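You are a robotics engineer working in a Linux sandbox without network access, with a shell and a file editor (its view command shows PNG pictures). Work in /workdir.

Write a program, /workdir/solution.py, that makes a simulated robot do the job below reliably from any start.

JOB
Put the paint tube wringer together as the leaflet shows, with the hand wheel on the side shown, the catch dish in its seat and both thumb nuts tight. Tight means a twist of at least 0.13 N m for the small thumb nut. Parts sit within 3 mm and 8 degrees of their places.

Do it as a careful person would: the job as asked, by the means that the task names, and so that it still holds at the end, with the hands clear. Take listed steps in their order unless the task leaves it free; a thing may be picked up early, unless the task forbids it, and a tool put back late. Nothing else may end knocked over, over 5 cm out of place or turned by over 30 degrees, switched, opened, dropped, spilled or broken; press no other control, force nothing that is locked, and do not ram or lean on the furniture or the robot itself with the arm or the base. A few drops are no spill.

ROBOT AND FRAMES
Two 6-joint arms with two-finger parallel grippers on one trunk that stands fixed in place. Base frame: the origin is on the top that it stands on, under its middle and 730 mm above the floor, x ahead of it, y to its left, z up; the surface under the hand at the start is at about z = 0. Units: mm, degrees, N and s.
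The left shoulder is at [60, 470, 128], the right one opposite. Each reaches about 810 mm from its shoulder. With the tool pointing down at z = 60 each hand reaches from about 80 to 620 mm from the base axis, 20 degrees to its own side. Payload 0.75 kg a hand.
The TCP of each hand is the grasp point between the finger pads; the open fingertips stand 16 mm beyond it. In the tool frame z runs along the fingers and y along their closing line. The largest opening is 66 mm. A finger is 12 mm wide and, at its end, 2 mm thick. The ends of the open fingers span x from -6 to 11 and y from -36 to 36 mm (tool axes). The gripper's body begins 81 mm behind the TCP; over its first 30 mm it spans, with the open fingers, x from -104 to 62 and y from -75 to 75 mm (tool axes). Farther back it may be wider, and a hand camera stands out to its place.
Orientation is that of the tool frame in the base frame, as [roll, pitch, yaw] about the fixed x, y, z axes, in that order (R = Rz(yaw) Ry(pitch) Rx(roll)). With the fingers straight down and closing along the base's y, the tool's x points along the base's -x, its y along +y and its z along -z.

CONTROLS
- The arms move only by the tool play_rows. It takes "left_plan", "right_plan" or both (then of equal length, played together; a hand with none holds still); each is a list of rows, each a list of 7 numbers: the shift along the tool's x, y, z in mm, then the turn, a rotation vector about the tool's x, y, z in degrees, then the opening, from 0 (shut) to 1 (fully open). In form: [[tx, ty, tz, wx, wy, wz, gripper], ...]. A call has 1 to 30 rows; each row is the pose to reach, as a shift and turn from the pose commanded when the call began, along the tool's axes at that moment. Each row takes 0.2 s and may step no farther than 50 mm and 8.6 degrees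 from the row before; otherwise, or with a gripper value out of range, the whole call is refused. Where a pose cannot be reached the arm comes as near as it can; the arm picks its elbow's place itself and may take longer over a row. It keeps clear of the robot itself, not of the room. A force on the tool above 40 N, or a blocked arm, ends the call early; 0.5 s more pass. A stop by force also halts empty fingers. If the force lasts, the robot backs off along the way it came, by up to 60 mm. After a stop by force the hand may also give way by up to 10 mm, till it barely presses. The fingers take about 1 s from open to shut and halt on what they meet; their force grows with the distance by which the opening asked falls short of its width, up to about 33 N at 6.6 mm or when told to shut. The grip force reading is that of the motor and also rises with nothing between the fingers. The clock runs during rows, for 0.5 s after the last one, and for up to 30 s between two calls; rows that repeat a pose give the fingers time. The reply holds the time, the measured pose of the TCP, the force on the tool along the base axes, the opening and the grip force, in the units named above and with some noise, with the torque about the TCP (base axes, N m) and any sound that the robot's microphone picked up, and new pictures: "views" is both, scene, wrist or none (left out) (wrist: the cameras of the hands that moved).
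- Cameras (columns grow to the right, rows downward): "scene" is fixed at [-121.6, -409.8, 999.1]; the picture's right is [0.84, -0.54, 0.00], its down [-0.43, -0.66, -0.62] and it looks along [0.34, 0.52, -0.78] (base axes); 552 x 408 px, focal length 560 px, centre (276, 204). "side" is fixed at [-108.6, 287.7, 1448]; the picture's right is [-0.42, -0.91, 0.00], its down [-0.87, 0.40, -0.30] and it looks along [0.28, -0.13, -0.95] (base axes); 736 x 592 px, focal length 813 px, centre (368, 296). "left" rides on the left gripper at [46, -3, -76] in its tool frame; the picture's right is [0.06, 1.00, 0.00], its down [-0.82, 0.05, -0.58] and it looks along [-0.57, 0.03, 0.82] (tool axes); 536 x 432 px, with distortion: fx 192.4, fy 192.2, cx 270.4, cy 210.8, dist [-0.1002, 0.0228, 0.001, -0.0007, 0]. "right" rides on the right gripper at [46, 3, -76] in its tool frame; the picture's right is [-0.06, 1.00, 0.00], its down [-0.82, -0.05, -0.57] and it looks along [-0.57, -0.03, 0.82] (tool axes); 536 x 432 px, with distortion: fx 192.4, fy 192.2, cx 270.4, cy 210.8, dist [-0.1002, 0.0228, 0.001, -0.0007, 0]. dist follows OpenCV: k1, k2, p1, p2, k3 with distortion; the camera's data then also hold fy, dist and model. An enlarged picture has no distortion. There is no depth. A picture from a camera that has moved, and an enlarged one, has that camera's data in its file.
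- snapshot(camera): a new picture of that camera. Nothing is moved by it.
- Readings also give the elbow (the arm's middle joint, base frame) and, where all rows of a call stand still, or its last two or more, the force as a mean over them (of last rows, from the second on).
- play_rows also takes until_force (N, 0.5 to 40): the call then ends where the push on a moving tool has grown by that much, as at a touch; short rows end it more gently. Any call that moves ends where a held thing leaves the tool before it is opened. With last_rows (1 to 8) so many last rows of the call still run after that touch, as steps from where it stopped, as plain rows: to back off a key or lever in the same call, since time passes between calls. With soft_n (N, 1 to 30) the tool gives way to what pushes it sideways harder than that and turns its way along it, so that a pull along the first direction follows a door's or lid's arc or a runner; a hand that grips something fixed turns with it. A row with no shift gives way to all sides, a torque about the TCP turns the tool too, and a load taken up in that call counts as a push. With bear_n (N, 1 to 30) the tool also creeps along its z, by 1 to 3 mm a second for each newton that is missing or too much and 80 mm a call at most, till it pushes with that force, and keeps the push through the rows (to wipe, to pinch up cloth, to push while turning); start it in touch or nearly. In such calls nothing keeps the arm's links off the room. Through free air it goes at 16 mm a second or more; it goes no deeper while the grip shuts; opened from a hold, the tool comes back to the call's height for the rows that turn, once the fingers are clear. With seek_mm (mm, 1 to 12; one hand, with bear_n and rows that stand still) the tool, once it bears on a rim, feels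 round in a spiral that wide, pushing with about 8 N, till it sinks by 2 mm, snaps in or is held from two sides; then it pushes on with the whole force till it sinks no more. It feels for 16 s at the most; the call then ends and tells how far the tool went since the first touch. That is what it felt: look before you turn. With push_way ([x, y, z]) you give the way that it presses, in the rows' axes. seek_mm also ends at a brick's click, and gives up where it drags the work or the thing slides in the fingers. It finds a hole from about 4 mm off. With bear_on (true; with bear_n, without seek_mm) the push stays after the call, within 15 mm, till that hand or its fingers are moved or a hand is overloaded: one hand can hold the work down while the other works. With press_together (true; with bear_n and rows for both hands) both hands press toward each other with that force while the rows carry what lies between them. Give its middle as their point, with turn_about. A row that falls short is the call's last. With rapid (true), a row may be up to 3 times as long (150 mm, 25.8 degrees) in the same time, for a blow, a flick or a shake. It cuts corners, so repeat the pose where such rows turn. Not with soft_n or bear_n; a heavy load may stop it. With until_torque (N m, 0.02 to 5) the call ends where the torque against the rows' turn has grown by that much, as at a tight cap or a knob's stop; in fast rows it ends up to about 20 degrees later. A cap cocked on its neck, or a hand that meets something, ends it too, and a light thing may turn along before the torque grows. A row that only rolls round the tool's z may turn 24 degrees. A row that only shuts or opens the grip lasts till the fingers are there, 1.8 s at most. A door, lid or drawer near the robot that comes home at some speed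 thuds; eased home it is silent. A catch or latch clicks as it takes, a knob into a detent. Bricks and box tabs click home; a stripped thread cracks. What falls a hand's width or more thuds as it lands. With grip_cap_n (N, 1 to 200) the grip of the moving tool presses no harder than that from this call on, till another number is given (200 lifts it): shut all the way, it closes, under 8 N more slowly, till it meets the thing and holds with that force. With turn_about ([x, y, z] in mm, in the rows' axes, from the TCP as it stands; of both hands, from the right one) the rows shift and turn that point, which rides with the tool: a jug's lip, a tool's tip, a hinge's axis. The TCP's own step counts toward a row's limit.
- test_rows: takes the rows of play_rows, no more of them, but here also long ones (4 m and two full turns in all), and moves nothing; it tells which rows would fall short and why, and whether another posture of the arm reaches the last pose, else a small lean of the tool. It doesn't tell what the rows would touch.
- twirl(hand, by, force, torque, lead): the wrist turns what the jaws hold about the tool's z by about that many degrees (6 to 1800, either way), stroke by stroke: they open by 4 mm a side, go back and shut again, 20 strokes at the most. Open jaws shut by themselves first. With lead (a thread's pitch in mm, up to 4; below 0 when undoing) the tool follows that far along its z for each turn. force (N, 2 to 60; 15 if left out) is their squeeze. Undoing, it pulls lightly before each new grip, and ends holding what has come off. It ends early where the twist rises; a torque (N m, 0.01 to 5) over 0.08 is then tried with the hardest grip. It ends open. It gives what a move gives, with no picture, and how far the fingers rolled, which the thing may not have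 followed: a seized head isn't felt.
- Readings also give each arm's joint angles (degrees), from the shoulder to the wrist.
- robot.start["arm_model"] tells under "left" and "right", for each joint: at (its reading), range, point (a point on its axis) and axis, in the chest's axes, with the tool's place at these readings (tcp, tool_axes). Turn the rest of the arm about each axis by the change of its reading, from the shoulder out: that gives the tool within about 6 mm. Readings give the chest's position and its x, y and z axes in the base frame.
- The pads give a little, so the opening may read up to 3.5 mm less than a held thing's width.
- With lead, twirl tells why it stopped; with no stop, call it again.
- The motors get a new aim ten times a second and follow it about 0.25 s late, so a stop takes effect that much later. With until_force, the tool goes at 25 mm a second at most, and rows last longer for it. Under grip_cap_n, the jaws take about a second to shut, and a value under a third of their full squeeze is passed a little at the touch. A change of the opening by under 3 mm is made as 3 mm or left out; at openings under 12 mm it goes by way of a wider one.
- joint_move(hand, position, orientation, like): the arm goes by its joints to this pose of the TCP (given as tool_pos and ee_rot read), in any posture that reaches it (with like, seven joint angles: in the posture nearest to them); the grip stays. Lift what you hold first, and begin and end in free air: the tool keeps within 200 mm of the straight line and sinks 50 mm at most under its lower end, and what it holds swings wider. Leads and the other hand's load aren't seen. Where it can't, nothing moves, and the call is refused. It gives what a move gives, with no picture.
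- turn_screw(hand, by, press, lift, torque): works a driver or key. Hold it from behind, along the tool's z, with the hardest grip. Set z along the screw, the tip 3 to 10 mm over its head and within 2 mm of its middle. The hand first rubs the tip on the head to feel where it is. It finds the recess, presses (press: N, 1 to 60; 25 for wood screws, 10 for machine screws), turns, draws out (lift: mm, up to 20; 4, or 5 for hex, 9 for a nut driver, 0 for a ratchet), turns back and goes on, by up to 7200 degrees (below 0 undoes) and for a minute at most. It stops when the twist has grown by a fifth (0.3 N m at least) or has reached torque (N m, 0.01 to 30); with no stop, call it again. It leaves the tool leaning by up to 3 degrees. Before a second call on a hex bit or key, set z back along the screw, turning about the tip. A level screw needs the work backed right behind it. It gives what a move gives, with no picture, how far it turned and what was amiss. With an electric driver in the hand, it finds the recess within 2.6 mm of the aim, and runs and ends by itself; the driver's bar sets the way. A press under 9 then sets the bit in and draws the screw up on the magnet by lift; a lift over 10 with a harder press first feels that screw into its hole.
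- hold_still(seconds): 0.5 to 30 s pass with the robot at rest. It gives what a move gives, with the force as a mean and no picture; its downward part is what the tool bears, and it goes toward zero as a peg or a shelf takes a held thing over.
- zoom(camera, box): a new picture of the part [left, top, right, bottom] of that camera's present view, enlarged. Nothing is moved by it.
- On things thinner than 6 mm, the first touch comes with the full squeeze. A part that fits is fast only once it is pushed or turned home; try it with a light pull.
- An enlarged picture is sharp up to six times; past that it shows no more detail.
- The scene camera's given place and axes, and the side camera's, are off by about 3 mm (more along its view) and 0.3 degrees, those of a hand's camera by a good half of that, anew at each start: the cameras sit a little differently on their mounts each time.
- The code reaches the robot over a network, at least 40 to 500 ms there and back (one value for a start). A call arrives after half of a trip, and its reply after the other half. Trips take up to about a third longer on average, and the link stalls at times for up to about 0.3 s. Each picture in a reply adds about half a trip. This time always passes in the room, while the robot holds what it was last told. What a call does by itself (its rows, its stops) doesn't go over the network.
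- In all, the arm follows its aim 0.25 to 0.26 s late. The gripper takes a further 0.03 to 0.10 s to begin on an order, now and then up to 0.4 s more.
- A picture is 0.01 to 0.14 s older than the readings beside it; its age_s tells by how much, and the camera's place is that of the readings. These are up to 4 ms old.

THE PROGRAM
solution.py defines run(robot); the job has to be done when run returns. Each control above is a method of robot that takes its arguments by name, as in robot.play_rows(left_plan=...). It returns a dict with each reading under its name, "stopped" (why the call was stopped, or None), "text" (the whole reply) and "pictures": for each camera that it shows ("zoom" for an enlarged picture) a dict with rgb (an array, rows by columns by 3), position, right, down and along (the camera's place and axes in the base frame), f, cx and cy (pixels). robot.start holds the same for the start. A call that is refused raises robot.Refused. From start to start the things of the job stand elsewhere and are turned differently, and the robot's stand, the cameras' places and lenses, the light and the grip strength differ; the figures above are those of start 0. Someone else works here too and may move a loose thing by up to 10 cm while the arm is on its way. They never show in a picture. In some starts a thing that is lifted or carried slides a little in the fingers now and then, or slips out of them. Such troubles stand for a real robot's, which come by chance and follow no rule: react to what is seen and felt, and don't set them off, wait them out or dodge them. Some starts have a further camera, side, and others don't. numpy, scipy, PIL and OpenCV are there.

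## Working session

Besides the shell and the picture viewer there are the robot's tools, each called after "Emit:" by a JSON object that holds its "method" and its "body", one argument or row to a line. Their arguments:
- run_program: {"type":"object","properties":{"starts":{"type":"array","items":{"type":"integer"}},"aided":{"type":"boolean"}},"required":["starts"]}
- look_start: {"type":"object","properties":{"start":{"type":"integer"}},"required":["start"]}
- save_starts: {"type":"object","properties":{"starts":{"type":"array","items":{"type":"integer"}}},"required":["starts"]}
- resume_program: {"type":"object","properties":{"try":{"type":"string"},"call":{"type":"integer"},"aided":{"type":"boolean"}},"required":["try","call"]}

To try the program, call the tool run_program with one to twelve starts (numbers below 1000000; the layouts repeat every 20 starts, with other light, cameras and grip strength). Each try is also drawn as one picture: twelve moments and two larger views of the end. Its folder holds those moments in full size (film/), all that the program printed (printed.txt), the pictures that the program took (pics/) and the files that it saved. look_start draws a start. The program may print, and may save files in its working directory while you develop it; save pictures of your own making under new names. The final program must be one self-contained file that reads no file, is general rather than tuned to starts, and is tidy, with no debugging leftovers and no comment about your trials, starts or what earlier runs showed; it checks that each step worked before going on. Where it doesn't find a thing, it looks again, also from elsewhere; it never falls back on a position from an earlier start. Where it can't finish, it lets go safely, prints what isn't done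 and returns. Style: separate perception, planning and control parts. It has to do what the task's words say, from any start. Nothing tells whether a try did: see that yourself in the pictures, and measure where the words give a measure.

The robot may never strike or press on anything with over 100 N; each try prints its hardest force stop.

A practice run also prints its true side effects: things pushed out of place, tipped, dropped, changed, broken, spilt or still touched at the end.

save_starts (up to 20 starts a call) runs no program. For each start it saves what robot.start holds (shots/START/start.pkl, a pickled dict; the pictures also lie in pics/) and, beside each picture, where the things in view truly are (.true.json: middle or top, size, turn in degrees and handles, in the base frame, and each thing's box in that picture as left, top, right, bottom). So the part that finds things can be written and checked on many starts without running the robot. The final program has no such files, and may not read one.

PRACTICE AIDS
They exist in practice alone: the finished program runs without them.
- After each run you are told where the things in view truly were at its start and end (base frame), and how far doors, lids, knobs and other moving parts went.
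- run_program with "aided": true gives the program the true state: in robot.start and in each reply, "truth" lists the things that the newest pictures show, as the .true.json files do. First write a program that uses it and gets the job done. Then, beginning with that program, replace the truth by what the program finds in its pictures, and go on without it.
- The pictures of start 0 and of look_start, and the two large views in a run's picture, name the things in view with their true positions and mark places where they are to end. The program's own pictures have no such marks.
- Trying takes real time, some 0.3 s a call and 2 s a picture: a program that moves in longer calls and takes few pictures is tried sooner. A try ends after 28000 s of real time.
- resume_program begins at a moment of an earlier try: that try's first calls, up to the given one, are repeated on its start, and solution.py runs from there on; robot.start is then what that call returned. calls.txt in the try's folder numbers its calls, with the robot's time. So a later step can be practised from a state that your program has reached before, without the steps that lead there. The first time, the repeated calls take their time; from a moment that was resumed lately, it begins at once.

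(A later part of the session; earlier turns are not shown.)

```bash
cd /workdir && cat src/30_view.py src/40_eyes.py src/45_find.py
```

```text
# ======================================================================================
# Perception: pictures, and fitting a model's edges to them
# ======================================================================================

class View:
    """A picture without distortion, the pose of its camera and what stands in its way."""

    def __init__(self, picture):
        self.rgb = np.ascontiguousarray(picture["rgb"], dtype=np.uint8)
        self.f = float(picture["f"])
        self.centre = np.array([picture["cx"], picture["cy"]], float) - 0.5
        axes = np.column_stack([picture["right"], picture["down"], picture["along"]])
        self.pose = pose(Rotation.from_matrix(axes).as_matrix(), picture["position"])
        self.size = np.array(self.rgb.shape[1::-1])
        self.screens = []      # (shape, pose) of bodies that may hide others
        self.mask = None       # pixels that show the robot itself
        self.tone = cv2.GaussianBlur(np.sqrt(self.rgb.astype(np.float32) + 8) * 16, (0, 0), 0.8)
        self.memo = {}

    @property
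    def eye(self):
        return self.pose[:3, 3]

    def local(self, points):
        return (np.asarray(points, float) - self.eye) @ self.pose[:3, :3]

    def project(self, points):
        local = self.local(points)
        return self.centre + self.f * local[..., :2] / np.maximum(local[..., 2:], 1.0)

    def scale(self, point):
        """Pixels per mm at a point."""
        return self.f / max(self.local(point)[2], 1.0)

    def ray(self, pixels):
        xy = (np.asarray(pixels, float) - self.centre) / self.f
        return np.concatenate([xy, np.ones_like(xy[..., :1])], axis=-1) @ self.pose[:3, :3].T

    def on_level(self, pixels, z):
        """Where the rays of these pixels meet the height z."""
        rays = self.ray(pixels)
        return self.eye + rays * (z - self.eye[2]) / np.minimum(rays[..., 2:], -1e-3)

    def shows(self, points, margin=3):
        """Which points fall on the picture and are not hidden."""
        pixels = self.project(points)
        good = np.all((pixels > margin) & (pixels < self.size - 1 - margin), axis=-1) & (self.local(points)[:, 2] > 15)
        if self.mask is not None:
            column, row = np.round(pixels[good]).astype(int).T
            good[good] = ~self.mask[row, column]
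        for shape, where in self.screens:
            back = inverse(where)
            good[good] = ~shape.hides(carry(back, points[good]), carry(back, self.eye))
        return good

    def normals(self, points, tangents):
        """Picture directions across the edges, and how much of each edge's length is seen."""
        local, along = self.local(points), tangents @ self.pose[:3, :3]
        run = along[..., :2] - local[..., :2] / local[..., 2:] * along[..., 2:]
        return unit(run[..., ::-1] * [1, -1]), np.linalg.norm(run, axis=-1)

    def model_edges(self, shape, where):
        """Points and tangents of a shape's edges as far as this view shows them."""
        rows = shape.seen_edges(carry(inverse(where), self.eye))
        points, tangents = carry(where, rows[:, :3]), rows[:, 3:6] @ where[:3, :3].T
        good = self.shows(points + 0.3 * rows[:, 6:] @ where[:3, :3].T)
        good[good] = self.normals(points[good], tangents[good])[1] > 0.3
        return points[good], tangents[good]

    def edges_across(self, pixels, normals, reach, count=5):
        """Offsets and weights of the clearest picture edges along each normal."""
        steps = np.arange(-reach - 2, reach + 3)
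        along = normals[:, ::-1] * [1, -1]
        grid = (pixels[:, None, None] + steps[None, None, :, None] * normals[:, None, None]
                + np.array([-2.5, 0, 2.5])[None, :, None, None] * along[:, None, None])
        grid = grid.reshape(len(pixels), -1, 2).astype(np.float32)
        strips = cv2.remap(self.tone, grid, None, cv2.INTER_LINEAR, borderMode=cv2.BORDER_REPLICATE)
        strips = strips.reshape(len(pixels), 3, -1, 3)
        profile = strips.mean(1)
        slope = np.linalg.norm(profile[:, 2:] - profile[:, :-2], axis=2) / 2
        askew = np.linalg.norm(strips[:, 2, 2:-2] - strips[:, 0, 2:-2], axis=2) / 5
        before, here, after = slope[:, :-2], slope[:, 1:-1], slope[:, 2:]
        peaks = np.where((here >= before) & (here > after) & (here > 1.6 * askew), here, 0)
        best = np.argsort(-peaks, axis=1)[:, :count]
        before, here, after, peaks = (np.take_along_axis(a, best, 1) for a in (before, here, after, peaks))
        fine = np.clip(0.5 * (before - after) / np.minimum(before - 2 * here + after, -1e-6), -0.5, 0.5)
        clear = np.maximum(peaks - 1.5, 0)
        return best - reach + fine, clear / (clear + 3.0)


class Fit:
    """A fitted pose, how far the picture confirms the model's edges there, and how well it fixes the pose."""

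    def __init__(self, where, match=None, information=None):
        self.pose, self.information = where, information
        self.count = 0         # edge samples in sight
        self.support = 0.0     # the share of them that the picture confirms
        self.weakest = 0.0     # that share among the edges of the worst direction
        if match is not None:
            confirmed, normals = match.confirmed(where), match.normals
            shares = np.linalg.solve(normals.T @ normals + np.eye(2), (normals.T * confirmed) @ normals)
            self.count, self.support = match.count, float(confirmed.mean())
            self.weakest = float(np.linalg.eigvals(shares).real.min())


class EdgeMatch:
    """The edge samples of a shape in one view, each with the picture edges that may belong to it."""

    def __init__(self, view, shape, where, reach):
        points, tangents = view.model_edges(shape, where)
        self.view, self.reach, self.count = view, reach, len(points)
        self.points = carry(inverse(where), points)
        self.pixels = view.project(points)
        self.normals = view.normals(points, tangents)[0]
        if self.count:
            self.offsets, self.weights = view.edges_across(self.pixels, self.normals, reach)

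    def misses(self, where):
        moved = np.sum((self.view.project(carry(where, self.points)) - self.pixels) * self.normals, axis=1)
        return self.offsets - moved[:, None]

    def equations(self, where, blur):
        """Rows, right sides and weights for a twist that brings the samples onto the edges."""
        misses = self.misses(where)
        likely = self.weights * np.exp(-0.5 * (misses / blur) ** 2)
        total = likely.sum(1)
        points = carry(where, self.points)
        local = self.view.local(points)
        pull = np.column_stack([self.normals, -np.sum(self.normals * local[:, :2], axis=1) / local[:, 2]])
        pull = (pull * self.view.f / local[:, 2:]) @ self.view.pose[:3, :3].T
        rows = np.hstack([pull, np.cross(points - where[:3, 3], pull)])
        return rows, (likely * misses).sum(1) / (total + 1e-9), total / (total + 0.15)

    def confirmed(self, where):
        slack = max(1.2, 0.22 * self.view.scale(where[:3, 3]))
        return (np.minimum(2.5 * self.weights, 1) * np.exp(-0.5 * (self.misses(where) / slack) ** 2)).max(1)


def fit_shape(shape, start, view, sigma, reach_mm=3.0, prior=None):
    """Moves a shape from a start pose till its edges lie on those of the picture."""
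    prior = start if prior is None else prior
    where, stiffness = start, np.diag(1 / sigma ** 2)
    for share in (1.0, 0.5, 0.25, 0.0):
        reach = int(np.clip(share * reach_mm * view.scale(carry(where, shape.middle)), 4, 45))
        match = EdgeMatch(view, shape, where, reach)
        if match.count < 6:
            return Fit(start)
        for blur in reach * np.array([0.5, 0.4, 0.3, 0.25, 0.25]):
            rows, misses, weights = match.equations(where, blur)
            weights = weights / (1.5 + 0.5 * blur) ** 2
            information = stiffness + rows.T @ (rows * weights[:, None])
            push = stiffness @ twist_between(where, prior) + rows.T @ (weights * misses)
            where = nudged(where, np.linalg.solve(information, push))
    return Fit(where, match, information)


def edge_field(view, shrink):
    """For eight edge directions, how near each pixel of the shrunk picture is to such an edge."""
    if ("edges", shrink) not in view.memo:
        small = cv2.resize(view.tone, None, fx=1 / shrink, fy=1 / shrink, interpolation=cv2.INTER_AREA)
        gx, gy = (cv2.Sobel(small, cv2.CV_32F, dx, 1 - dx, scale=1 / 8) for dx in (1, 0))
        xx, yy, xy = (gx * gx).sum(2), (gy * gy).sum(2), (gx * gy).sum(2)
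        slope = np.sqrt(xx + yy)
        clear = np.maximum(slope - 0.8 * cv2.GaussianBlur(slope, (0, 0), 2.0) - 1.0, 0)
        strength, way = clear / (clear + 2.5), 0.5 * np.arctan2(2 * xy, xx - yy)
        layers = [strength * np.cos(way - k * np.pi / 8).astype(np.float32) ** 12 for k in range(8)]
        view.memo["edges", shrink] = np.stack([cv2.GaussianBlur(layer, (0, 0), 0.8) for layer in layers])
    return view.memo["edges", shrink]


def edge_layers(view, points, tangents):
    normals = view.normals(points, tangents)[0]
    return np.round(np.arctan2(normals[:, 1], normals[:, 0]) * 8 / np.pi).astype(int) % 8


def edge_scores(view, points, tangents, reach, shrink):
    """How well model edges meet the picture's, for each shift of up to reach shrunk pixels."""
    keep = np.linspace(0, len(points) - 1, min(len(points), 140)).astype(int)
    points, tangents = points[keep], tangents[keep]
    field = edge_field(view, shrink)
    cells = np.round((view.project(points) + 0.5) / shrink - 0.5).astype(int)
    scores = np.zeros((2 * reach + 1, 2 * reach + 1), np.float32)
    for layer, (column, row) in zip(edge_layers(view, points, tangents), cells):
        top, left = max(reach - row, 0), max(reach - column, 0)
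        patch = field[layer, row - reach + top:max(row + reach + 1, 0), column - reach + left:max(column + reach + 1, 0)]
        scores[top:top + patch.shape[0], left:left + patch.shape[1]] += patch
    return scores / len(points)


def slide_edges(shape, start, view, reach_mm, grain_mm=1.0):
    """The best shift of a shape across the line of sight: its score and the shifted pose."""
    points, tangents = view.model_edges(shape, start)
    if len(points) < 8:
        return 0.0, start
    scale = view.scale(points.mean(0))
    shrink = int(np.clip(round(grain_mm * scale), 1, 8))
    reach = int(np.ceil(reach_mm * scale / shrink))
    scores = edge_scores(view, points, tangents, reach, shrink)
    row, column = np.unravel_index(scores.argmax(), scores.shape)
    move = view.pose[:3, :2] @ (np.array([column, row]) - reach) * shrink / scale
    return float(scores.max()), shifted(start, move)


class Camera:
    """Takes enlarged pictures of places, with the camera's pose as well as it is known."""

    def __init__(self, robot, name, arm=None):
        self.robot, self.name, self.arm = robot, name, arm
        self.lens = robot.start["pictures"][name]
        self.size = np.array(self.lens["rgb"].shape[1::-1])
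        self.fixed_pose = View(self.lens).pose

    @property
    def pose(self):
        return self.fixed_pose if self.arm is None else self.arm.camera

    def pixels(self, points):
        """Where points fall on the plain picture, with its distortion."""
        local = carry(inverse(self.pose), points)
        xy = np.clip(local[:, :2] / np.maximum(local[:, 2:], 1.0), -1.8, 1.8)
        k1, k2 = self.lens["dist"][:2] if "dist" in self.lens else (0, 0)
        squared = (xy ** 2).sum(1, keepdims=True)
        return (self.lens["cx"], self.lens["cy"]) + self.lens["f"] * xy * (1 + k1 * squared + k2 * squared ** 2)

    def look(self, points, margin_mm, screens=()):
        """An enlarged picture that holds these points with a margin around them."""
        cloud = (np.asarray(points, float).reshape(-1, 1, 3) + margin_mm * np.vstack([np.eye(3), -np.eye(3)]) @ self.pose[:3, :3].T)
        pixels = np.clip(self.pixels(cloud.reshape(-1, 3)), 0, self.size)
        half = self.size / 2 * np.clip((np.ptp(pixels, axis=0) / self.size).max(), 1 / 6, 1)
        middle = np.clip((pixels.min(0) + pixels.max(0)) / 2, half, self.size - half)
        box = [int(round(x)) for x in (*(middle - half), *(middle + half))]
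        view = View(self.robot.zoom(camera=self.name, box=box)["pictures"]["zoom"])
        view.pose = self.pose
        view.screens = list(screens)
        if self.arm is not None:
            view.screens.append((finger_screens(self.arm.opening), self.arm.tool))
        return view


def locate(shape, guess, view, sigma, reach_mm, turns=(0,), axis=Z, grain_mm=0.7):
    """The best fit of a shape near a guess, which may be off by reach_mm and by these turns."""
    middle = carry(guess, shape.middle)
    slides = [slide_edges(shape, turned(guess, turn(axis, angle), middle), view, reach_mm, grain_mm) for angle in turns]
    starts = [where for _, where in sorted(slides, key=lambda slide: -slide[0])[:3]] + [guess]
    fits = [fit_shape(shape, start, view, sigma, 3.5 * grain_mm, guess) for start in starts]
    best = max(fits, key=lambda fit: fit.support)
    return fit_shape(shape, best.pose, view, sigma, 1.5 * grain_mm, guess)


# ======================================================================================
# Perception: finding things
# ======================================================================================

def seen_squarely(views, plane, half, scale=1.0):
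    """Joins views from one eye into a picture of a rectangle, as if taken square to its plane.

    The plane's pose has its origin in the rectangle's middle and its z pointing away from the eye.
    """
    eye = carry(inverse(plane), views[0].eye)
    half = np.round(np.asarray(half) * scale).astype(int)
    columns, rows = np.meshgrid(np.arange(-half[0], half[0]), np.arange(-half[1], half[1]))
    points = carry(plane, np.stack([columns, rows, 0 * rows], axis=-1) / scale)
    rgb, missing = None, np.ones(rows.shape, bool)
    for view in views:
        pixels = view.project(points)
        inside = np.all((pixels > 1) & (pixels < view.size - 2), axis=-1)
        smooth = cv2.GaussianBlur(view.rgb, (0, 0), max(0.35 * view.scale(plane[:3, 3]) / scale, 0.1))
        warped = cv2.remap(smooth, pixels.astype(np.float32), None, cv2.INTER_CUBIC, borderMode=cv2.BORDER_REPLICATE)
        rgb = warped if rgb is None else np.where(inside[..., None], warped, rgb)
        missing &= ~inside
    cx, cy = half + eye[:2] * scale + 0.5
    joined = View({"rgb": rgb, "f": -eye[2] * scale, "cx": cx, "cy": cy, "position": views[0].eye,
                   "right": plane[:3, 0], "down": plane[:3, 1], "along": plane[:3, 2]})
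    joined.mask = ndimage.binary_dilation(missing, iterations=3)
    joined.screens = list(views[0].screens)
    return joined


def from_above(views, middle, half, scale=1.0):
    return seen_squarely(views, pose(turn(X, 180), middle), half, scale)


def silhouette(view, shape, where):
    """The pixels that a body covers."""
    covered = np.zeros(view.rgb.shape[:2], np.uint8)
    for corners in shape.corners:
        corners = carry(where, corners)
        if view.local(corners)[:, 2].max() > 1:
            outline = cv2.convexHull(np.clip(view.project(corners), -3e5, 3e5).round().astype(np.int32))
            cv2.fillConvexPoly(covered, outline, 1)
    return covered > 0


def screened(view, margin):
    """The pixels of a joined view that are missing or show a known body, with a margin."""
    covered = np.any([view.mask] + [silhouette(view, *screen) for screen in view.screens], axis=0)
    return ndimage.binary_dilation(covered, iterations=margin)


def tint(view, paint):
    """For each pixel, how strongly it has a colour, as the logarithm of a ratio of its channels."""
    if paint not in view.memo:
        red, green, blue = cv2.split(np.log(cv2.GaussianBlur(view.rgb.astype(np.float32), (0, 0), 0.8) + 10))
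        view.memo.update(red=red - np.maximum(green, blue), green=green - np.maximum(red, blue),
                         brass=np.minimum(red, green) - blue, white=blue - np.median(blue))
    return view.memo[paint]


def forget_known_edges(view, shrink, outlined):
    """Wipes the view's screens, and the edges of the outlined bodies, from its edge field."""
    field = edge_field(view, shrink)
    covered = screened(view, 2).astype(np.float32)
    field[:, cv2.resize(covered, field.shape[:0:-1], interpolation=cv2.INTER_AREA) > 0.2] = 0.08
    for shape, where in outlined:
        points, tangents = view.model_edges(shape, where)
        for layer, cell in zip(edge_layers(view, points, tangents), view.project(points) / shrink):
            for near in (-1, 0, 1):
                cv2.circle(field[(layer + near) % 8], cell.round().astype(int), 2 + 2 // shrink, 0.08, -1)


def spot(kinds, view, level, outlined, leaning, cell=130):
    """Likely places of parts in a view from above, the best first: (score, kind, pose).

    level(points) gives the height of the ground.
    """
    for shrink in (1, 2):
        forget_known_edges(view, shrink, outlined)
    counts = np.ceil(view.size / cell).astype(int)
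    found = []
    for kind in kinds:
        shrink = 1 if kind.shape.radius < 40 else 2
        reach = int((view.size / counts).max() / 2 / shrink) + 2
        attitudes = kind.attitudes(kind.rests + (kind.leans if leaning and kind.shape.radius > 20 else []), 2.4 * shrink)
        for pixel in (grid(range(counts[0]), range(counts[1])) + 0.5) * view.size / counts:
            starts = [kind.centred(rot, view.on_level(pixel, BOARD_TOP + kind.height(rot))) for rot in attitudes]
            scores = []
            for start in starts:
                rows = kind.shape.seen_edges(carry(inverse(start), view.eye))
                scores.append(edge_scores(view, carry(start, rows[:, :3]), rows[:, 3:6] @ start[:3, :3].T, reach, shrink))
            best = np.max(scores, axis=0)
            for row, column in np.argwhere((best == ndimage.maximum_filter(best, 25)) & (best > 0.15)):
                start = starts[np.argmax([score[row, column] for score in scores])]
                there = pixel + (np.array([column, row]) - reach) * shrink
                height = level(view.on_level(there, BOARD_TOP + 10)) + kind.height(start[:3, :3])
                found.append((float(best[row, column]), kind, kind.centred(start[:3, :3], view.on_level(there, height))))
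    kept = []
    for score, kind, where in sorted(found, key=lambda entry: -entry[0]):
        if not any(kind is other and length(kind.middle(where) - kind.middle(there)) < kind.shape.radius / 2 + 8
                   for _, other, there in kept):
            kept.append((score, kind, where))
    return kept


def merit(kind, fit, view):
    """The evidence for a fit in mm of edge: those confirmed less the others, with a share for its colour.

    Hidden edges count against it a little, and so does reaching into a known body.
    """
    shape = kind.shape
    hidden = len(shape.seen_edges(carry(inverse(fit.pose), view.eye))) - fit.count
    evidence = ((fit.support + fit.weakest - 1) / 2 * fit.count - 0.1 * hidden) * shape.spacing
    for paint, least, usual, weight in (("red", 0.5, 0.5, 300), ("brass", 0.65, 0.3, 30), ("white", 0.1, 0.7, 100)):
        if paint in shape.paints:
            points = carry(fit.pose, shape.painted(paint))
            columns, rows = view.project(points[view.shows(points)]).round().astype(int).T
            evidence += weight * np.sum((tint(view, paint)[rows, columns] > least) - usual) / len(points)
    points = carry(fit.pose, shape.filling)
    for other, where in view.screens:
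        if length(carry(where, other.middle) - points.mean(0)) < other.radius + shape.radius:
            evidence -= 10 * max(-5 - other.clearance(carry(inverse(where), points)).min(), 0)
    return evidence


def convincing(kind, fit, view):
    return fit.support > 0.62 and fit.weakest > 0.5 and merit(kind, fit, view) > 18


def brass_spots(view):
    """The places of brass that no known body accounts for, in a view from above."""
    brass = (tint(view, "brass") > 0.75) & ~screened(view, 4)
    spots, count = ndimage.label(ndimage.binary_opening(brass, np.ones((6, 6))))
    return [view.on_level(pixel[::-1], BOARD_TOP + 10) for pixel in ndimage.center_of_mass(brass, spots, range(1, count + 1))]


def leads(kinds, views, middle, half, level, outlined, leaning):
    """Where parts of these kinds seem to lie in an area: (evidence, kind, point)."""
    coarse, sharp = (from_above(views, middle, half, scale) for scale in (1.0, 1.6))
    sharp.screens += outlined
    sigma = spread(12, 12) if leaning else spread((10, 10, 6), (4, 4, 10))
    fits = [(kind, fit_shape(kind.shape, where, sharp, sigma, 4))
            for _, kind, where in spot(kinds, coarse, level, outlined, leaning)[:80]]
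    return ([(merit(kind, fit, sharp), kind, kind.middle(fit.pose)) for kind, fit in fits if fit.support > 0.4]
            + [(15, BLOCK, point) for point in brass_spots(coarse)])


def recognise(kinds, view, point, levels, reach_mm, leaning=False):
    """Which of these kinds lies near a point, on ground of one of these heights: (kind, fit)."""
    results = []
    for kind in kinds:
        grain = float(np.clip(kind.shape.radius / 30, 0.6, 1.6))
        sigma = spread((15, 15, 8), (10, 10, 15)) if kind.shape.radius > 40 or leaning else spread((15, 15, 3), (3, 3, 15))
        for rest, level in itertools.product(kind.leans if leaning else kind.rests, levels):
            height = level + kind.height(rest)
            middle = view.on_level(view.project(point), height)
            slides = [slide_edges(kind.shape, kind.centred(rot, middle), view, reach_mm, grain)
                      for rot in kind.attitudes([rest], 3 * grain)]
            for _, start in sorted(slides, key=lambda slide: -slide[0])[:3 if leaning else 5]:
                start = kind.centred(start[:3, :3], view.on_level(view.project(kind.middle(start)), height))
                results.append((kind, fit_shape(kind.shape, start, view, sigma, 3 * grain), sigma, start))
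    results.sort(key=lambda result: -merit(*result[:2], view))
    finals = [(kind, fit_shape(kind.shape, fit.pose, view, sigma, 1.5, start)) for kind, fit, sigma, start in results[:4]]
    return max(finals, key=lambda result: merit(*result, view))


def green_places(view, count=3):
    """The greenest places on the table within the arms' reach."""
    top = from_above([view], np.array([330, 0, 35.0]), (220, 520), 0.4)
    excess = np.clip(tint(top, "green") - np.percentile(tint(top, "green"), 90), 0, 0.1) * ~top.mask
    green = cv2.GaussianBlur(excess.astype(np.float32), (0, 0), 14)
    peaks = np.argwhere((green == ndimage.maximum_filter(green, 50)) & (green > 0.01))
    return [top.on_level(peak[::-1], 35) for peak in sorted(peaks, key=lambda peak: -green[tuple(peak)])[:count]]


def standing(where, z):
    """The nearest pose that stands level at this height."""
    return pose(turn(Z, heading(where[:3, 0])), flat(where[:3, 3]) + z * Z)


def find_frame(shape, view, point):
    """Fits the frame, standing turned any way near a point."""
    guess = pose(None, flat(point - shape.middle) + BOARD_TOP * Z)
    rough = locate(shape, guess, view, spread((60, 60, 0.3), (0.5, 0.5, 300)), 60, range(-180, 180, 4), grain_mm=1.5)
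    return locate(shape, rough.pose, view, spread((10, 10, 0.5), 3), 5, grain_mm=1.5)


def find_leaflet(view, guess):
    fits = [locate(LEAFLET, shifted(guess, ahead * X), view, spread((60, 120, 3), (1, 1, 8)), 130, range(-6, 7, 2), grain_mm=3)
            for ahead in (-20, 0, 20)]
    best = max(fits, key=lambda fit: fit.support)
    return locate(LEAFLET, standing(best.pose, 0), view, spread((60, 60, 3), (1, 1, 8)), 20, (-1, 0, 1), grain_mm=2)


def wheel_side(view, leaflet):
    """Votes of the drawings for a hand wheel on the right (+) or left (-), seen from the dish."""
    axes = np.column_stack([-Y, -SHEET_UP, np.cross(Y, SHEET_UP)])
    sheet = seen_squarely([view], leaflet @ pose(axes, 145 * SHEET_UP), (200, 135))
    shown = ~screened(sheet, 1)
    if shown.mean() < 0.3:
        return 0
    redness = np.log((sheet.rgb[..., 0] + 10.0) / (sheet.rgb[..., 1] + 10.0))
    redness = cv2.GaussianBlur(redness - np.median(redness[shown]), (0, 0), 1.2) * shown
    wheels, count = ndimage.label(redness > 0.42)
    votes = 0
    for row, column in np.round(ndimage.center_of_mass(wheels > 0, wheels, range(1, count + 1))).astype(int):
        band = np.maximum(-redness[max(row - 10, 0):row + 35] - 0.05, 0)
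        left, right = band[:, max(column - 45, 0):column].sum(), band[:, column:column + 45].sum()
        votes += int(left > 3 * right + 20) - int(right > 3 * left + 20)
    return votes
```

```bash
cd /workdir && cat src/50_kin.py src/55_arm.py src/70_scout.py
```

```text
# ======================================================================================
# Control
# ======================================================================================

class Setback(Exception):
    """A step did not work this time; it may be tried again."""


class Kinematics:
    """A six-joint arm with a ball wrist: waist, shoulder, elbow, forearm roll, wrist bend, tool roll."""

    LEAST = np.radians([-95, -27, 10, -110, 18, -170])     # the elbow stays off the walls behind the arms
    MOST = np.radians([95, 79, 160, 110, 122, 170])

    def __init__(self, model, chest):
        points = np.array(model["point"], float)
        self.shoulder = points[1] + np.round(chest)
        self.links = np.linalg.norm([points[3] - points[1], points[5] - points[3], model["tcp"] - points[5]], axis=1)

    def chain(self, q, stretch=0.0):
        """The joints' points and axes, and the tool's pose."""
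        upper, fore, hand = self.links + stretch
        rot, at, points, axes = np.eye(3), self.shoulder, [], []
        for angle, axis, link in zip(q, (Z, Y, Y, Z, Y, Z), (0, upper, fore, 0, hand, 0)):
            points.append(at)
            axes.append(rot @ axis)
            rot = rot @ exp_rot(axis * angle)
            at = at + link * rot[:, 2]
        return np.array(points), np.array(axes), pose(rot, at)

    def tool(self, q):
        return self.chain(q)[2]

    def jacobian(self, q):
        points, axes, tool = self.chain(q)
        return np.hstack([np.cross(axes, tool[:3, 3] - points), axes]).T

    def levers(self, q):
        """For each joint, the lever with which the hand's weight turns it forward."""
        points, axes, tool = self.chain(q)
        return np.sum(np.cross(0.4 * tool[:3, 3] + 0.6 * points[4] - points, -Z) * axes, axis=1)

    def _wrist(self, tools):
        return tools[..., :3, 3] - self.links[2] * tools[..., :3, 2] - self.shoulder

    def spare_reach(self, tools):
        return self.links[0] + self.links[1] - np.linalg.norm(self._wrist(tools), axis=-1)

    def joints(self, tools):
        """Joint angles, with the elbow up, for one tool pose or an array of them."""
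        upper, fore, _ = self.links
        out = self._wrist(tools).reshape(-1, 3)
        waist = np.arctan2(out[:, 1], out[:, 0])
        elbow = np.arccos(np.clip(((out ** 2).sum(1) - upper ** 2 - fore ** 2) / (2 * upper * fore), -1, 1))
        shoulder = (np.arctan2(np.hypot(out[:, 0], out[:, 1]), out[:, 2])
                    - np.arctan2(fore * np.sin(elbow), upper + fore * np.cos(elbow)))
        forearm = Rotation.from_euler("ZY", np.column_stack([waist, shoulder + elbow])).as_matrix()
        rest = forearm.transpose(0, 2, 1) @ tools.reshape(-1, 4, 4)[:, :3, :3]
        q = np.column_stack([waist, shoulder, elbow, np.arctan2(rest[:, 1, 2], rest[:, 0, 2]),
                             np.arccos(np.clip(rest[:, 2, 2], -1, 1)), np.arctan2(rest[:, 2, 1], -rest[:, 2, 0])])
        return q.reshape(tools.shape[:-2] + (6,))

    def reaches(self, tools, margin=0.0):
        """Whether the joints stay this many degrees inside their limits."""
        q, margin = self.joints(tools), np.radians(margin)
        return np.all((q >= self.LEAST + margin) & (q <= self.MOST - margin), axis=-1)


class Calibration:
    """Where a hand and its camera truly are, given what the motors read.

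    The errors are the joints' zeros, the bending of four joints under the hand's weight, the
    place of the shoulder, the lengths of the links and the camera's mount. They are fitted to
    pictures of the wringer's frame.
    """

    DOUBT = np.r_[np.radians([2.5] * 6), np.radians([0.5 / 300, 0.5 / 300, 0.8 / 80, 0.5 / 80]), 10.0, 10.0, 5.0,
                  1.0, 1.0, 0.3, spread(0.35, 0.25)]

    def __init__(self, kinematics, mount):
        self.kinematics = kinematics
        self.first_mount = mount
        self.errors = np.zeros(len(self.DOUBT))
        self.sightings = []

    @property
    def offset(self):
        """The error of the shoulder's place."""
        return self.errors[10:13]

    def tool(self, q, errors=None):
        errors = self.errors if errors is None else errors
        bent = q + errors[:6]
        bent[1:5] += errors[6:10] * self.kinematics.levers(q)[1:5]
        return shifted(self.kinematics.chain(bent, errors[13:16])[2], errors[10:13])

    def mount(self, errors=None):
        """The camera's pose in the tool's frame."""
        errors = self.errors if errors is None else errors
        return shifted(turned(self.first_mount, exp_rot(errors[19:]), FINGERTIP * Z), errors[16:19])

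    def joints(self, tool):
        """The readings at which the tool truly has this pose."""
        wanted = self.kinematics.joints(shifted(tool, -self.offset))
        q = wanted - self.errors[:6]
        for _ in range(2):
            q = q + wanted - self.kinematics.joints(shifted(self.tool(q), -self.offset))
        return q

    def add(self, q, camera, fit, frame):
        """Takes in a fit of the frame that was made with the camera assumed at this pose."""
        seen_from = frame @ inverse(fit.pose) @ camera
        lever = np.eye(6)
        lever[:3, 3:] = np.cross(np.eye(3), camera[:3, 3] - fit.pose[:3, 3]).T
        variance = 4 * lever @ np.linalg.inv(fit.information) @ lever.T + np.diag(spread(0.35, 0.1) ** 2)
        self.sightings.append((q, seen_from, np.linalg.inv(np.linalg.cholesky(variance))))
        self.errors = least_squares(self._misses, self.errors / self.DOUBT, loss="soft_l1", f_scale=2.5).x * self.DOUBT

    def _misses(self, scaled):
        errors = scaled * self.DOUBT
        return np.concatenate([scaled] + [weight @ twist_between(self.tool(q, errors) @ self.mount(errors), seen_from)
                                          for q, seen_from, weight in self.sightings])


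class Arm:
    """Moves one hand to true poses, making up for the sag and the friction of its soft joints."""

    WIDEST = 66.0
    SAG = np.radians([0, -0.0025, -0.002, -0.006, -0.006, 0])      # per mm of the weight's lever
    STICK = np.radians([0.27, 0.0, 0.36, 0.1, 0.08, 0.32])         # lead at which a joint breaks loose
    STICK_LOADED = np.radians([0, 0.0016, 0, 0, 0, 0])
    STILL = np.radians([0.06, 0.08, 0.1, 0.1, 0.1, 0.2])           # smaller steps are not worth a lead

    def __init__(self, robot, side):
        self.robot, self.side = robot, side
        self.kinematics = Kinematics(robot.start["arm_model"][side], robot.start["chest position"])
        self.droop = np.zeros(6)      # learnt additions to the sag and to the lead
        self.drag = np.zeros(6)
        self.grip = 1.0
        self._note(robot.start)
        self.command = self.reading   # the pose last commanded
        self.adrift = True            # whether that pose is known only roughly
        mount = inverse(self.reading) @ View(robot.start["pictures"][side]).pose
        self.calibration = Calibration(self.kinematics, mount)

    @property
    def tool(self):
        return self.calibration.tool(self.q)

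    @property
    def camera(self):
        return self.tool @ self.calibration.mount()

    def reaches(self, tools, margin=4.0):
        return self.kinematics.reaches(pose(None, -self.calibration.offset) @ tools, margin)

    def posture(self, tools):
        """The joints' true angles in degrees."""
        return np.degrees(self.kinematics.joints(pose(None, -self.calibration.offset) @ tools))

    def _note(self, reply):
        rot = Rotation.from_euler("xyz", reply[self.side + "_ee_rot"], degrees=True).as_matrix()
        self.reading = pose(rot, reply[self.side + "_tool_pos"])
        self.q = self.kinematics.joints(self.reading)
        self.opening = float(reply[self.side + "_opening"])
        self.twist = -float(np.dot(reply[self.side + "_wrist_torque"], rot[:, 2]))

    def _aim(self, q, way=0.0):
        """The pose to command so that the joints come to q, moving the given way."""
        levers = self.kinematics.levers(q)
        lead = np.maximum(self.STICK + self.STICK_LOADED * np.abs(levers) + self.drag, 0)
        return self.kinematics.tool(q + self.SAG * levers + self.droop + way * lead)

    def _call(self, control, command, **arguments):
        """Makes a call that leaves this pose commanded, unless it is refused or stopped."""
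        try:
            reply = control(**arguments)
        except self.robot.Refused as refusal:
            raise Setback(f"the {self.side} arm refused a move: {refusal}") from None
        self._note(reply)
        self.command = command
        if reply["stopped"]:
            self.command, self.adrift = self.reading, True
            raise Setback(f"the {self.side} arm stopped: {reply['stopped']}")

    def _play(self, aims):
        """Commands these poses in turn, in as few calls as the limits of a row allow."""
        steps = []
        for before, aim in zip([self.command] + aims, aims):
            mm, degrees = gap(before, aim)
            count = int(max(mm / 40, degrees / 8.3)) + 1
            steps += [nudged(before, twist_between(before, aim) * (i + 1) / count) for i in range(count)]
        while steps:
            rows = []
            for step in steps[:30]:
                move = twist_between(pose(), inverse(self.command) @ step)
                if length(move[3:]) > 2.9:
                    break
                rows.append([float(x) for x in (*move[:3], *np.degrees(move[3:]), self.grip)])
            self._call(self.robot.play_rows, steps[len(rows) - 1], **{self.side + "_plan": rows})
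            steps = steps[len(rows):]

    def _drive(self, joint_path, free):
        """Runs through joint angles. In free air it then eases off and learns from what it missed by."""
        way, aims = np.zeros(6), []
        for before, q in zip([self.q] + joint_path, joint_path):
            way = np.clip(way + (q - before) / self.STILL, -1, 1)
            aims.append(self._aim(q, way))
        self._play(aims + ([aims[-1]] * 2 + [self._aim(joint_path[-1])] if free else []))
        if free:
            short = np.clip(joint_path[-1] - self.q, -0.01, 0.01) * np.abs(way)
            self.droop = np.clip(self.droop + 0.5 * short, -0.03, 0.03)
            self.drag = np.clip(self.drag + 0.15 * short * way, -0.004, 0.006)

    def swing_to(self, tool):
        """Goes by the joints through free air, which also sets the command anew."""
        aim = self._aim(self.calibration.joints(tool))
        angles = Rotation.from_matrix(aim[:3, :3]).as_euler("xyz", degrees=True)
        self._call(self.robot.joint_move, aim, hand=self.side, position=aim[:3, 3].tolist(), orientation=angles.tolist())
        self.adrift = False

    def follow(self, tools, pace=25.0, free=True):
        """Goes along a path of tool poses, by at most pace mm a row, with a gentle start and end."""
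        tools = [self.tool] + list(tools)
        joints = np.array([self.q] + [self.calibration.joints(tool) for tool in tools[1:]])
        efforts = np.array([gap(a, b) for a, b in zip(tools, tools[1:])]) / (pace, 7.5)
        done = np.r_[0, np.cumsum(efforts.max(1) + 1e-6)]
        count = int(np.ceil(done[-1] + min(2 * done[-1], 3)))
        speeds = np.minimum(np.minimum(np.arange(count), np.arange(count)[::-1]) + 1, 4)
        marks = done[-1] * np.cumsum(speeds) / speeds.sum()
        self._drive(list(np.column_stack([np.interp(marks, done, angles) for angles in joints.T])), free)

    def glide(self, tool, pace=10.0, free=True):
        """Goes straight to a tool pose."""
        start = self.tool
        move = twist_between(start, tool)
        count = int(length(move[:3]) / 6) + 1
        self.follow([nudged(start, move * (i + 1) / count) for i in range(count)], pace, free)

    def settle(self, tool, mm=0.5, degrees=0.9, tries=10):
        """Brings the fingertips over their place to within mm; returns what they still miss by."""
        for attempt in range(tries + 1):
            here = self.tool
            miss = np.r_[carry(tool, FINGERTIP * Z) - carry(here, FINGERTIP * Z), twist_between(here, tool)[3:]]
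            near = abs(miss[2]) < 2 * mm and np.degrees(length(miss[3:])) < degrees
            if attempt == tries or (near and length(miss[:2]) < mm * (1 + attempt / tries)):
                return length(miss[:2])
            if near and length(miss[:2]) < 1.5:
                self._flick(miss)
            else:
                self._drive([self.calibration.joints(tool)], free=True)

    def _flick(self, miss):
        """Takes up a small sideways miss with the wrist, whose joints stick the least."""
        effect = self.kinematics.jacobian(self.q)[[0, 1, 5], 3:] * [[1.08], [1.08], [100]]
        wanted = miss[[0, 1, 5]] * [1, 1, 100]
        step = np.r_[0, 0, 0, np.linalg.solve(effect.T @ effect + 400 * np.eye(3), effect.T @ wanted)]
        q, way = self.q + step, np.clip(step / self.STILL, -1, 1)
        # Very small changes of the command are ignored, so the shoulder's play is run through first.
        self._play([self._aim(q, way - 0.7 * np.eye(6)[1]), self._aim(q, way)])
        self.droop[3:] += 0.5 * (q - self.q)[3:] * np.abs(way[3:])

    def open_to(self, mm):
        self.grip = float(np.clip(mm / self.WIDEST, 0, 1))
        self._play([self.command])

    def shut(self):
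        self.grip = 0.0
        self._play([self.command] * 2)

    def roll(self, degrees):
        """Rolls the tool about its z; returns the torque that then stands against a forward roll."""
        count = int(abs(degrees) / 23.8) + 1
        rows = [[0, 0, 0, 0, 0, float(degrees * (i + 1) / count), self.grip] for i in range(count)]
        self._call(self.robot.play_rows, self.command @ pose(turn(Z, degrees)), **{self.side + "_plan": rows + rows[-1:]})
        return self.twist

    def roll_to(self, degrees):
        return self.roll(degrees - np.degrees(self.q[5]))


# ======================================================================================
# The job: looking round
# ======================================================================================

class Scout:
    """Moves the hands through free air and keeps the picture of the world up to date."""

    AREA = np.array([180, 260])          # half the size of what one look from above covers
    LOOK_ALIKES = ((WHEEL_ROLLER, PLAIN_ROLLER), (BLOCK, NUT), (BRIDGE,), (DISH,))
    SIGHTINGS = ((94, 0, 300, 0), (158, -45, 280, 70), (133, 10, 265, -20),      # distance, bearing, height, roll
                 (81, 35, 246, -90), (47, -30, 230, -150), (41, 0, 224, 120))

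    def __init__(self, robot):
        self.arms = [Arm(robot, side) for side in ("left", "right")]
        self.cameras = {arm: Camera(robot, arm.side, arm) for arm in self.arms}
        self.fixed_cameras = [Camera(robot, name) for name in ("side", "scene") if name in robot.start["pictures"]]
        self.active = None               # the arm that is out of its parking place
        self.world = None

    @staticmethod
    def parking(arm, ahead=300, aside=450):
        return pose(turn(Y, 180), (ahead, np.sign(arm.kinematics.shoulder[1]) * aside, 220))

    def park(self):
        if self.active is not None:
            self.travel(self.active, self.parking(self.active))
            self.active = None

    def travel(self, arm, tool, load=None, headroom=30.0):
        if self.active is not arm:
            self.park()
        self.active = arm
        arm.follow(route(arm, tool, self.world.terrain(), load, headroom), 35 if load is None else 22)

    def aim(self, target, eye, roll=None, arms=None):
        """Points a hand's camera at a target; returns that camera."""
        terrain, choices = self.world.terrain(), []
        for arm in arms or self.arms:
            cost, tool = lookout(arm, target, eye, heading(target - arm.kinematics.shoulder) if roll is None else roll, terrain)
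            choices.append((cost - 50 * (arm is self.active), arm, tool))
        _, arm, tool = min(choices, key=lambda choice: choice[0])
        if tool is None:
            raise Setback("no hand can look there")
        self.travel(arm, tool, headroom=40)
        return self.cameras[arm]

    def prepare(self):
        """Finds the frame and measures both arms against it."""
        frame = self._seek_frame(self.fixed_cameras)
        for ahead, aside in ((300, 450), (400, 520), (230, 250), (300, 450)):
            for arm in self.arms:
                arm.swing_to(self.parking(arm, ahead, aside))
            if frame is None:
                frame = self._seek_frame(self.fixed_cameras + (list(self.cameras.values()) if aside < 300 else []))
            if frame is not None and ahead == 300:
                break
        if frame is None:
            raise Setback("the frame is nowhere to be seen")
        self.world = World(frame)
        for arm in self.arms:
            self._measure_fingers(arm)
            self._measure_arm(arm)
        self.world.stand = pose(None, flat(np.mean([arm.calibration.offset for arm in self.arms], axis=0)))

    def _seek_frame(self, cameras):
        shape = FRAME if self.world is None else self.world.assembly()
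        for camera in cameras:
            for point in green_places(camera.look(grid([150, 500], [-350, 400], [35]), 0)):
                fit = find_frame(shape, camera.look([point], 110), point)
                if fit.support > 0.6:
                    return standing(fit.pose, BOARD_TOP)
        return None

    def _measure_fingers(self, arm):
        """Corrects the camera's place on the hand by where it sees the fingertips."""
        outlines = finger_outlines(arm.opening)
        view = self.cameras[arm].look(carry(arm.tool, outlines.samples[:, :3]), 4)
        view.pose, view.screens = arm.calibration.first_mount, []
        fit = locate(outlines, pose(), view, spread(4, 0.001), 6)
        if fit.support > 0.7:
            arm.calibration.first_mount = inverse(fit.pose) @ arm.calibration.first_mount

    def _measure_arm(self, arm):
        frame, calibration = self.world.frame, arm.calibration
        middle = carry(frame, FRAME.middle)
        homeward = unit(flat(arm.kinematics.shoulder - middle))
        for count, (distance, bearing, height, roll) in enumerate(self.SIGHTINGS * 2):
            if count >= len(self.SIGHTINGS) and len(calibration.sightings) >= 5:
                return
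            eye = flat(middle) + distance * turn(Z, np.sign(homeward[1]) * bearing) @ homeward + height * Z
            rough = len(calibration.sightings) < 2
            view = self.aim(middle, eye, roll, [arm]).look(carry(frame, FRAME.hull), 40 if rough else 12)
            fit = locate(FRAME, frame, view, spread(15, 4), 60 if rough else 15, range(-8, 9, 2), grain_mm=1.5)
            if fit.support > 0.62:
                calibration.add(arm.q, view.pose, fit, frame)
        if len(calibration.sightings) < 3:
            raise Setback(f"the {arm.side} hand does not make out the frame")

    def read_leaflet(self):
        """Finds the leaflet; returns whether it shows the hand wheel on the right."""
        guess, votes = self.world.leaflets[0], 0
        side = 1 if guess[1, 3] > 0 else -1
        sheet = carry(guess, [up * SHEET_UP + y * Y for up in (0, 305) for y in (-270, 270)])
        middle = carry(guess, 110 * SHEET_UP)
        hands = (self.aim(middle, middle + (-250, y, 370), 0) for y in (100 * side, -100 * side))
        for camera in itertools.chain(hands, self.fixed_cameras):
            view = camera.look(sheet, 0)
            fit = find_leaflet(view, guess)
            if fit.support > 0.7 and len(self.world.leaflets) > 1:
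                self.world.leaflets = [standing(fit.pose, 0)]
            votes += wheel_side(view, fit.pose)
            if abs(votes) >= 2 and len(self.world.leaflets) == 1:
                break
        if not votes:
            raise Setback("the leaflet cannot be read")
        return votes > 0

    def search(self, wanted=KINDS, near=None, attempt=0):
        """Looks from above, area after area, till no part of the wanted kinds is missing.

        Later attempts look from other sides and follow fainter leads.
        """
        areas = [carry(self.world.board, (-20, y, 0)) for y in (220, -220)]
        areas += [np.array([x, y, BOARD_TOP]) for x, y in ((150, 220), (150, -220), (480, 400), (480, -400))]
        if near is not None:
            areas = sorted(areas + [flat(near) + BOARD_TOP * Z], key=lambda middle: length(middle - near))
        aside = 90 * turn(Z, 130 * attempt) @ X * (attempt > 1)
        for rank, middle in enumerate(areas):
            if any(part.kind in wanted for part in self.world.missing()):
                self._sweep(middle, middle + 400 * Z + aside, thorough=rank + 1 < attempt)

    def _sweep(self, middle, eye, thorough):
        world, camera = self.world, self.aim(middle, eye)
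        corners = grid([0, self.AREA[0]], [0, self.AREA[1]], [0])
        screens = world.fixtures() + world.built(world.frame) + world.loose()
        views = [camera.look(middle + corners - corner, 5, screens) for corner in corners]
        kinds = [kind for kind in KINDS if any(part.kind is kind for part in world.missing())]
        outlined, tried = [(BOARD, world.board), (FRAME, world.frame)], []
        found = leads(kinds, views, middle, self.AREA + 20, Terrain(outlined[:1]).under, outlined, thorough)
        least = -30 if thorough else 14
        for evidence, kind, point in sorted(found, key=lambda lead: -lead[0]):
            rivals = next(group for group in self.LOOK_ALIKES if kind in group)
            explained = any(shape.clearance(carry(inverse(where), [point]))[0] < 5 for shape, where in world.loose())
            if evidence < least or explained or any(group is rivals and length(point - other) < 15 for group, other in tried):
                continue
            if len(tried) < 4 and any(part.kind in rivals for part in world.missing()) and not self.inspect(rivals, point):
                tried.append((rivals, point))

    def inspect(self, kinds, point):
        """Looks closely at a point and books the missing part that lies there, if any."""
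        radius = max(kind.shape.radius for kind in kinds)
        levels = self.world.terrain().levels(point, radius)
        for aside in ((-50, 0, 0), (30, 100, 0), (0, -100, 0)):
            view = self.aim(point, point + (170 + 2 * radius) * Z + aside).look([point], radius + 15, self.world.bodies())
            kind, fit = recognise(kinds, view, point, levels, 15)
            if not convincing(kind, fit, view) or (len(levels) > 1 and fit.support < 0.8):
                leaning = recognise(kinds, view, point, levels, 15, leaning=True)
                if merit(*leaning, view) > merit(kind, fit, view) + 6:
                    kind, fit = leaning
            if convincing(kind, fit, view):
                for part in [part for part in self.world.missing() if part.kind is kind][:1]:
                    part.pose = self.world.grounded(kind, fit.pose)
                    return True
                return False
            if merit(kind, fit, view) < 0:
                break
        return False

    def sight_loose(self, arm, part):
        """The pose of a loose part as the hand above it sees it."""
        kind, middle = part.kind, part.kind.middle(part.pose)
        view = self.cameras[arm].look(carry(part.pose, kind.shape.hull), 10, self.world.bodies(part))
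        fits = [locate(kind.shape, part.pose, view, spread((6, 6, 3), (2, 2, 8)), 10, (-4, -2, 0, 2, 4))]
        if fits[0].support < 0.72:
            fits.append(recognise([kind], view, middle, [middle[2] - kind.height(part.pose[:3, :3])], 25)[1])
        fit = max(fits, key=lambda fit: merit(kind, fit, view))
        if fit.support < 0.6 or fit.weakest < 0.48:
            part.lose()
            raise Setback(f"the {kind.name} is not where it was")
        return fit.pose

    def sight_held(self, arm, kind, hold):
        """The pose of a held part in the tool's frame."""
        view = self.cameras[arm].look(carry(arm.tool @ hold, kind.shape.hull), 6)
        view.pose, view.screens = arm.calibration.mount(), [(finger_screens(arm.opening), pose())]
        near = locate(kind.shape, hold, view, spread((3, 1, 3), (2, 6, 2)), 3, (-5, 0, 5), Y)
        slid = locate(kind.shape, hold, view, spread((8, 1, 8), (4, 25, 4)), 10, range(-28, 29, 4), Y)
        fit = slid if slid.support > near.support + 0.04 else near
        if fit.support < 0.55:
            raise Setback(f"the {kind.name} has shifted in the fingers")
        return fit.pose

    def sight_frame(self, arm, screens=()):
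        """The pose of the frame as the hand above it sees it. The world follows if it has moved."""
        world, shape = self.world, self.world.assembly()
        view = self.cameras[arm].look(carry(world.frame, FRAME.hull), 4, screens)
        rough = locate(shape, world.frame, view, spread((30, 30, 1.5), (0.3, 0.3, 20)), 25, range(-15, 16, 3), grain_mm=1.2)
        near, moved = (locate(shape, guess, view, spread(1.5, (0.3, 0.3, 1)), 3) for guess in (world.frame, rough.pose))
        fit = moved if moved.support > near.support + 0.02 else near
        if fit.support < 0.6 or fit.weakest < 0.4 or fit.count < 40 or abs(fit.pose[2, 3] - BOARD_TOP) > 6:
            raise Setback("the frame is not where it was")
        if np.any(np.array(gap(standing(fit.pose, BOARD_TOP), world.frame)) > (2, 1)):
            world.frame = standing(fit.pose, BOARD_TOP)
        return fit.pose

    def sight_seat(self, arm, kind, place, screens):
        """The pose of the frame, refined on its edges round a place."""
        frame = self.sight_frame(arm, screens)
        view = self.cameras[arm].look(carry(frame @ place, kind.shape.hull), 10, screens + self.world.built(frame))
        fit = locate(FRAME, frame, view, spread(0.6, 0.2), 1.5)
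        return fit.pose if fit.support > 0.6 and fit.count >= 12 and gap(fit.pose, frame)[0] < 2.5 else frame

    def sight_built(self, arm, part, place, sigma):
        """The poses of the frame and of a part in it, the latter in the frame's axes."""
        shape = part.kind.shape
        frame = self.sight_frame(arm, [(shape, self.world.frame @ place)])
        view = self.cameras[arm].look(carry(frame @ place, shape.hull), 8, [(FRAME, frame)] + self.world.built(frame, part))
        fit = locate(shape, frame @ place, view, sigma, 5)
        if fit.support < 0.6 or fit.weakest < 0.48 or merit(part.kind, fit, view) < 5:
            raise Setback(f"the {part.kind.name} is not in its place")
        return frame, inverse(frame) @ fit.pose

    def check_frame(self):
        """Makes sure where the frame stands."""
        middle = carry(self.world.frame, FRAME.middle)
        camera = self.aim(middle, middle + (-100, 0, 300))
        try:
            self.sight_frame(camera.arm)
        except Setback:
            frame = self._seek_frame([camera] + self.fixed_cameras)
            if frame is None:
                raise
            self.world.frame = frame
```

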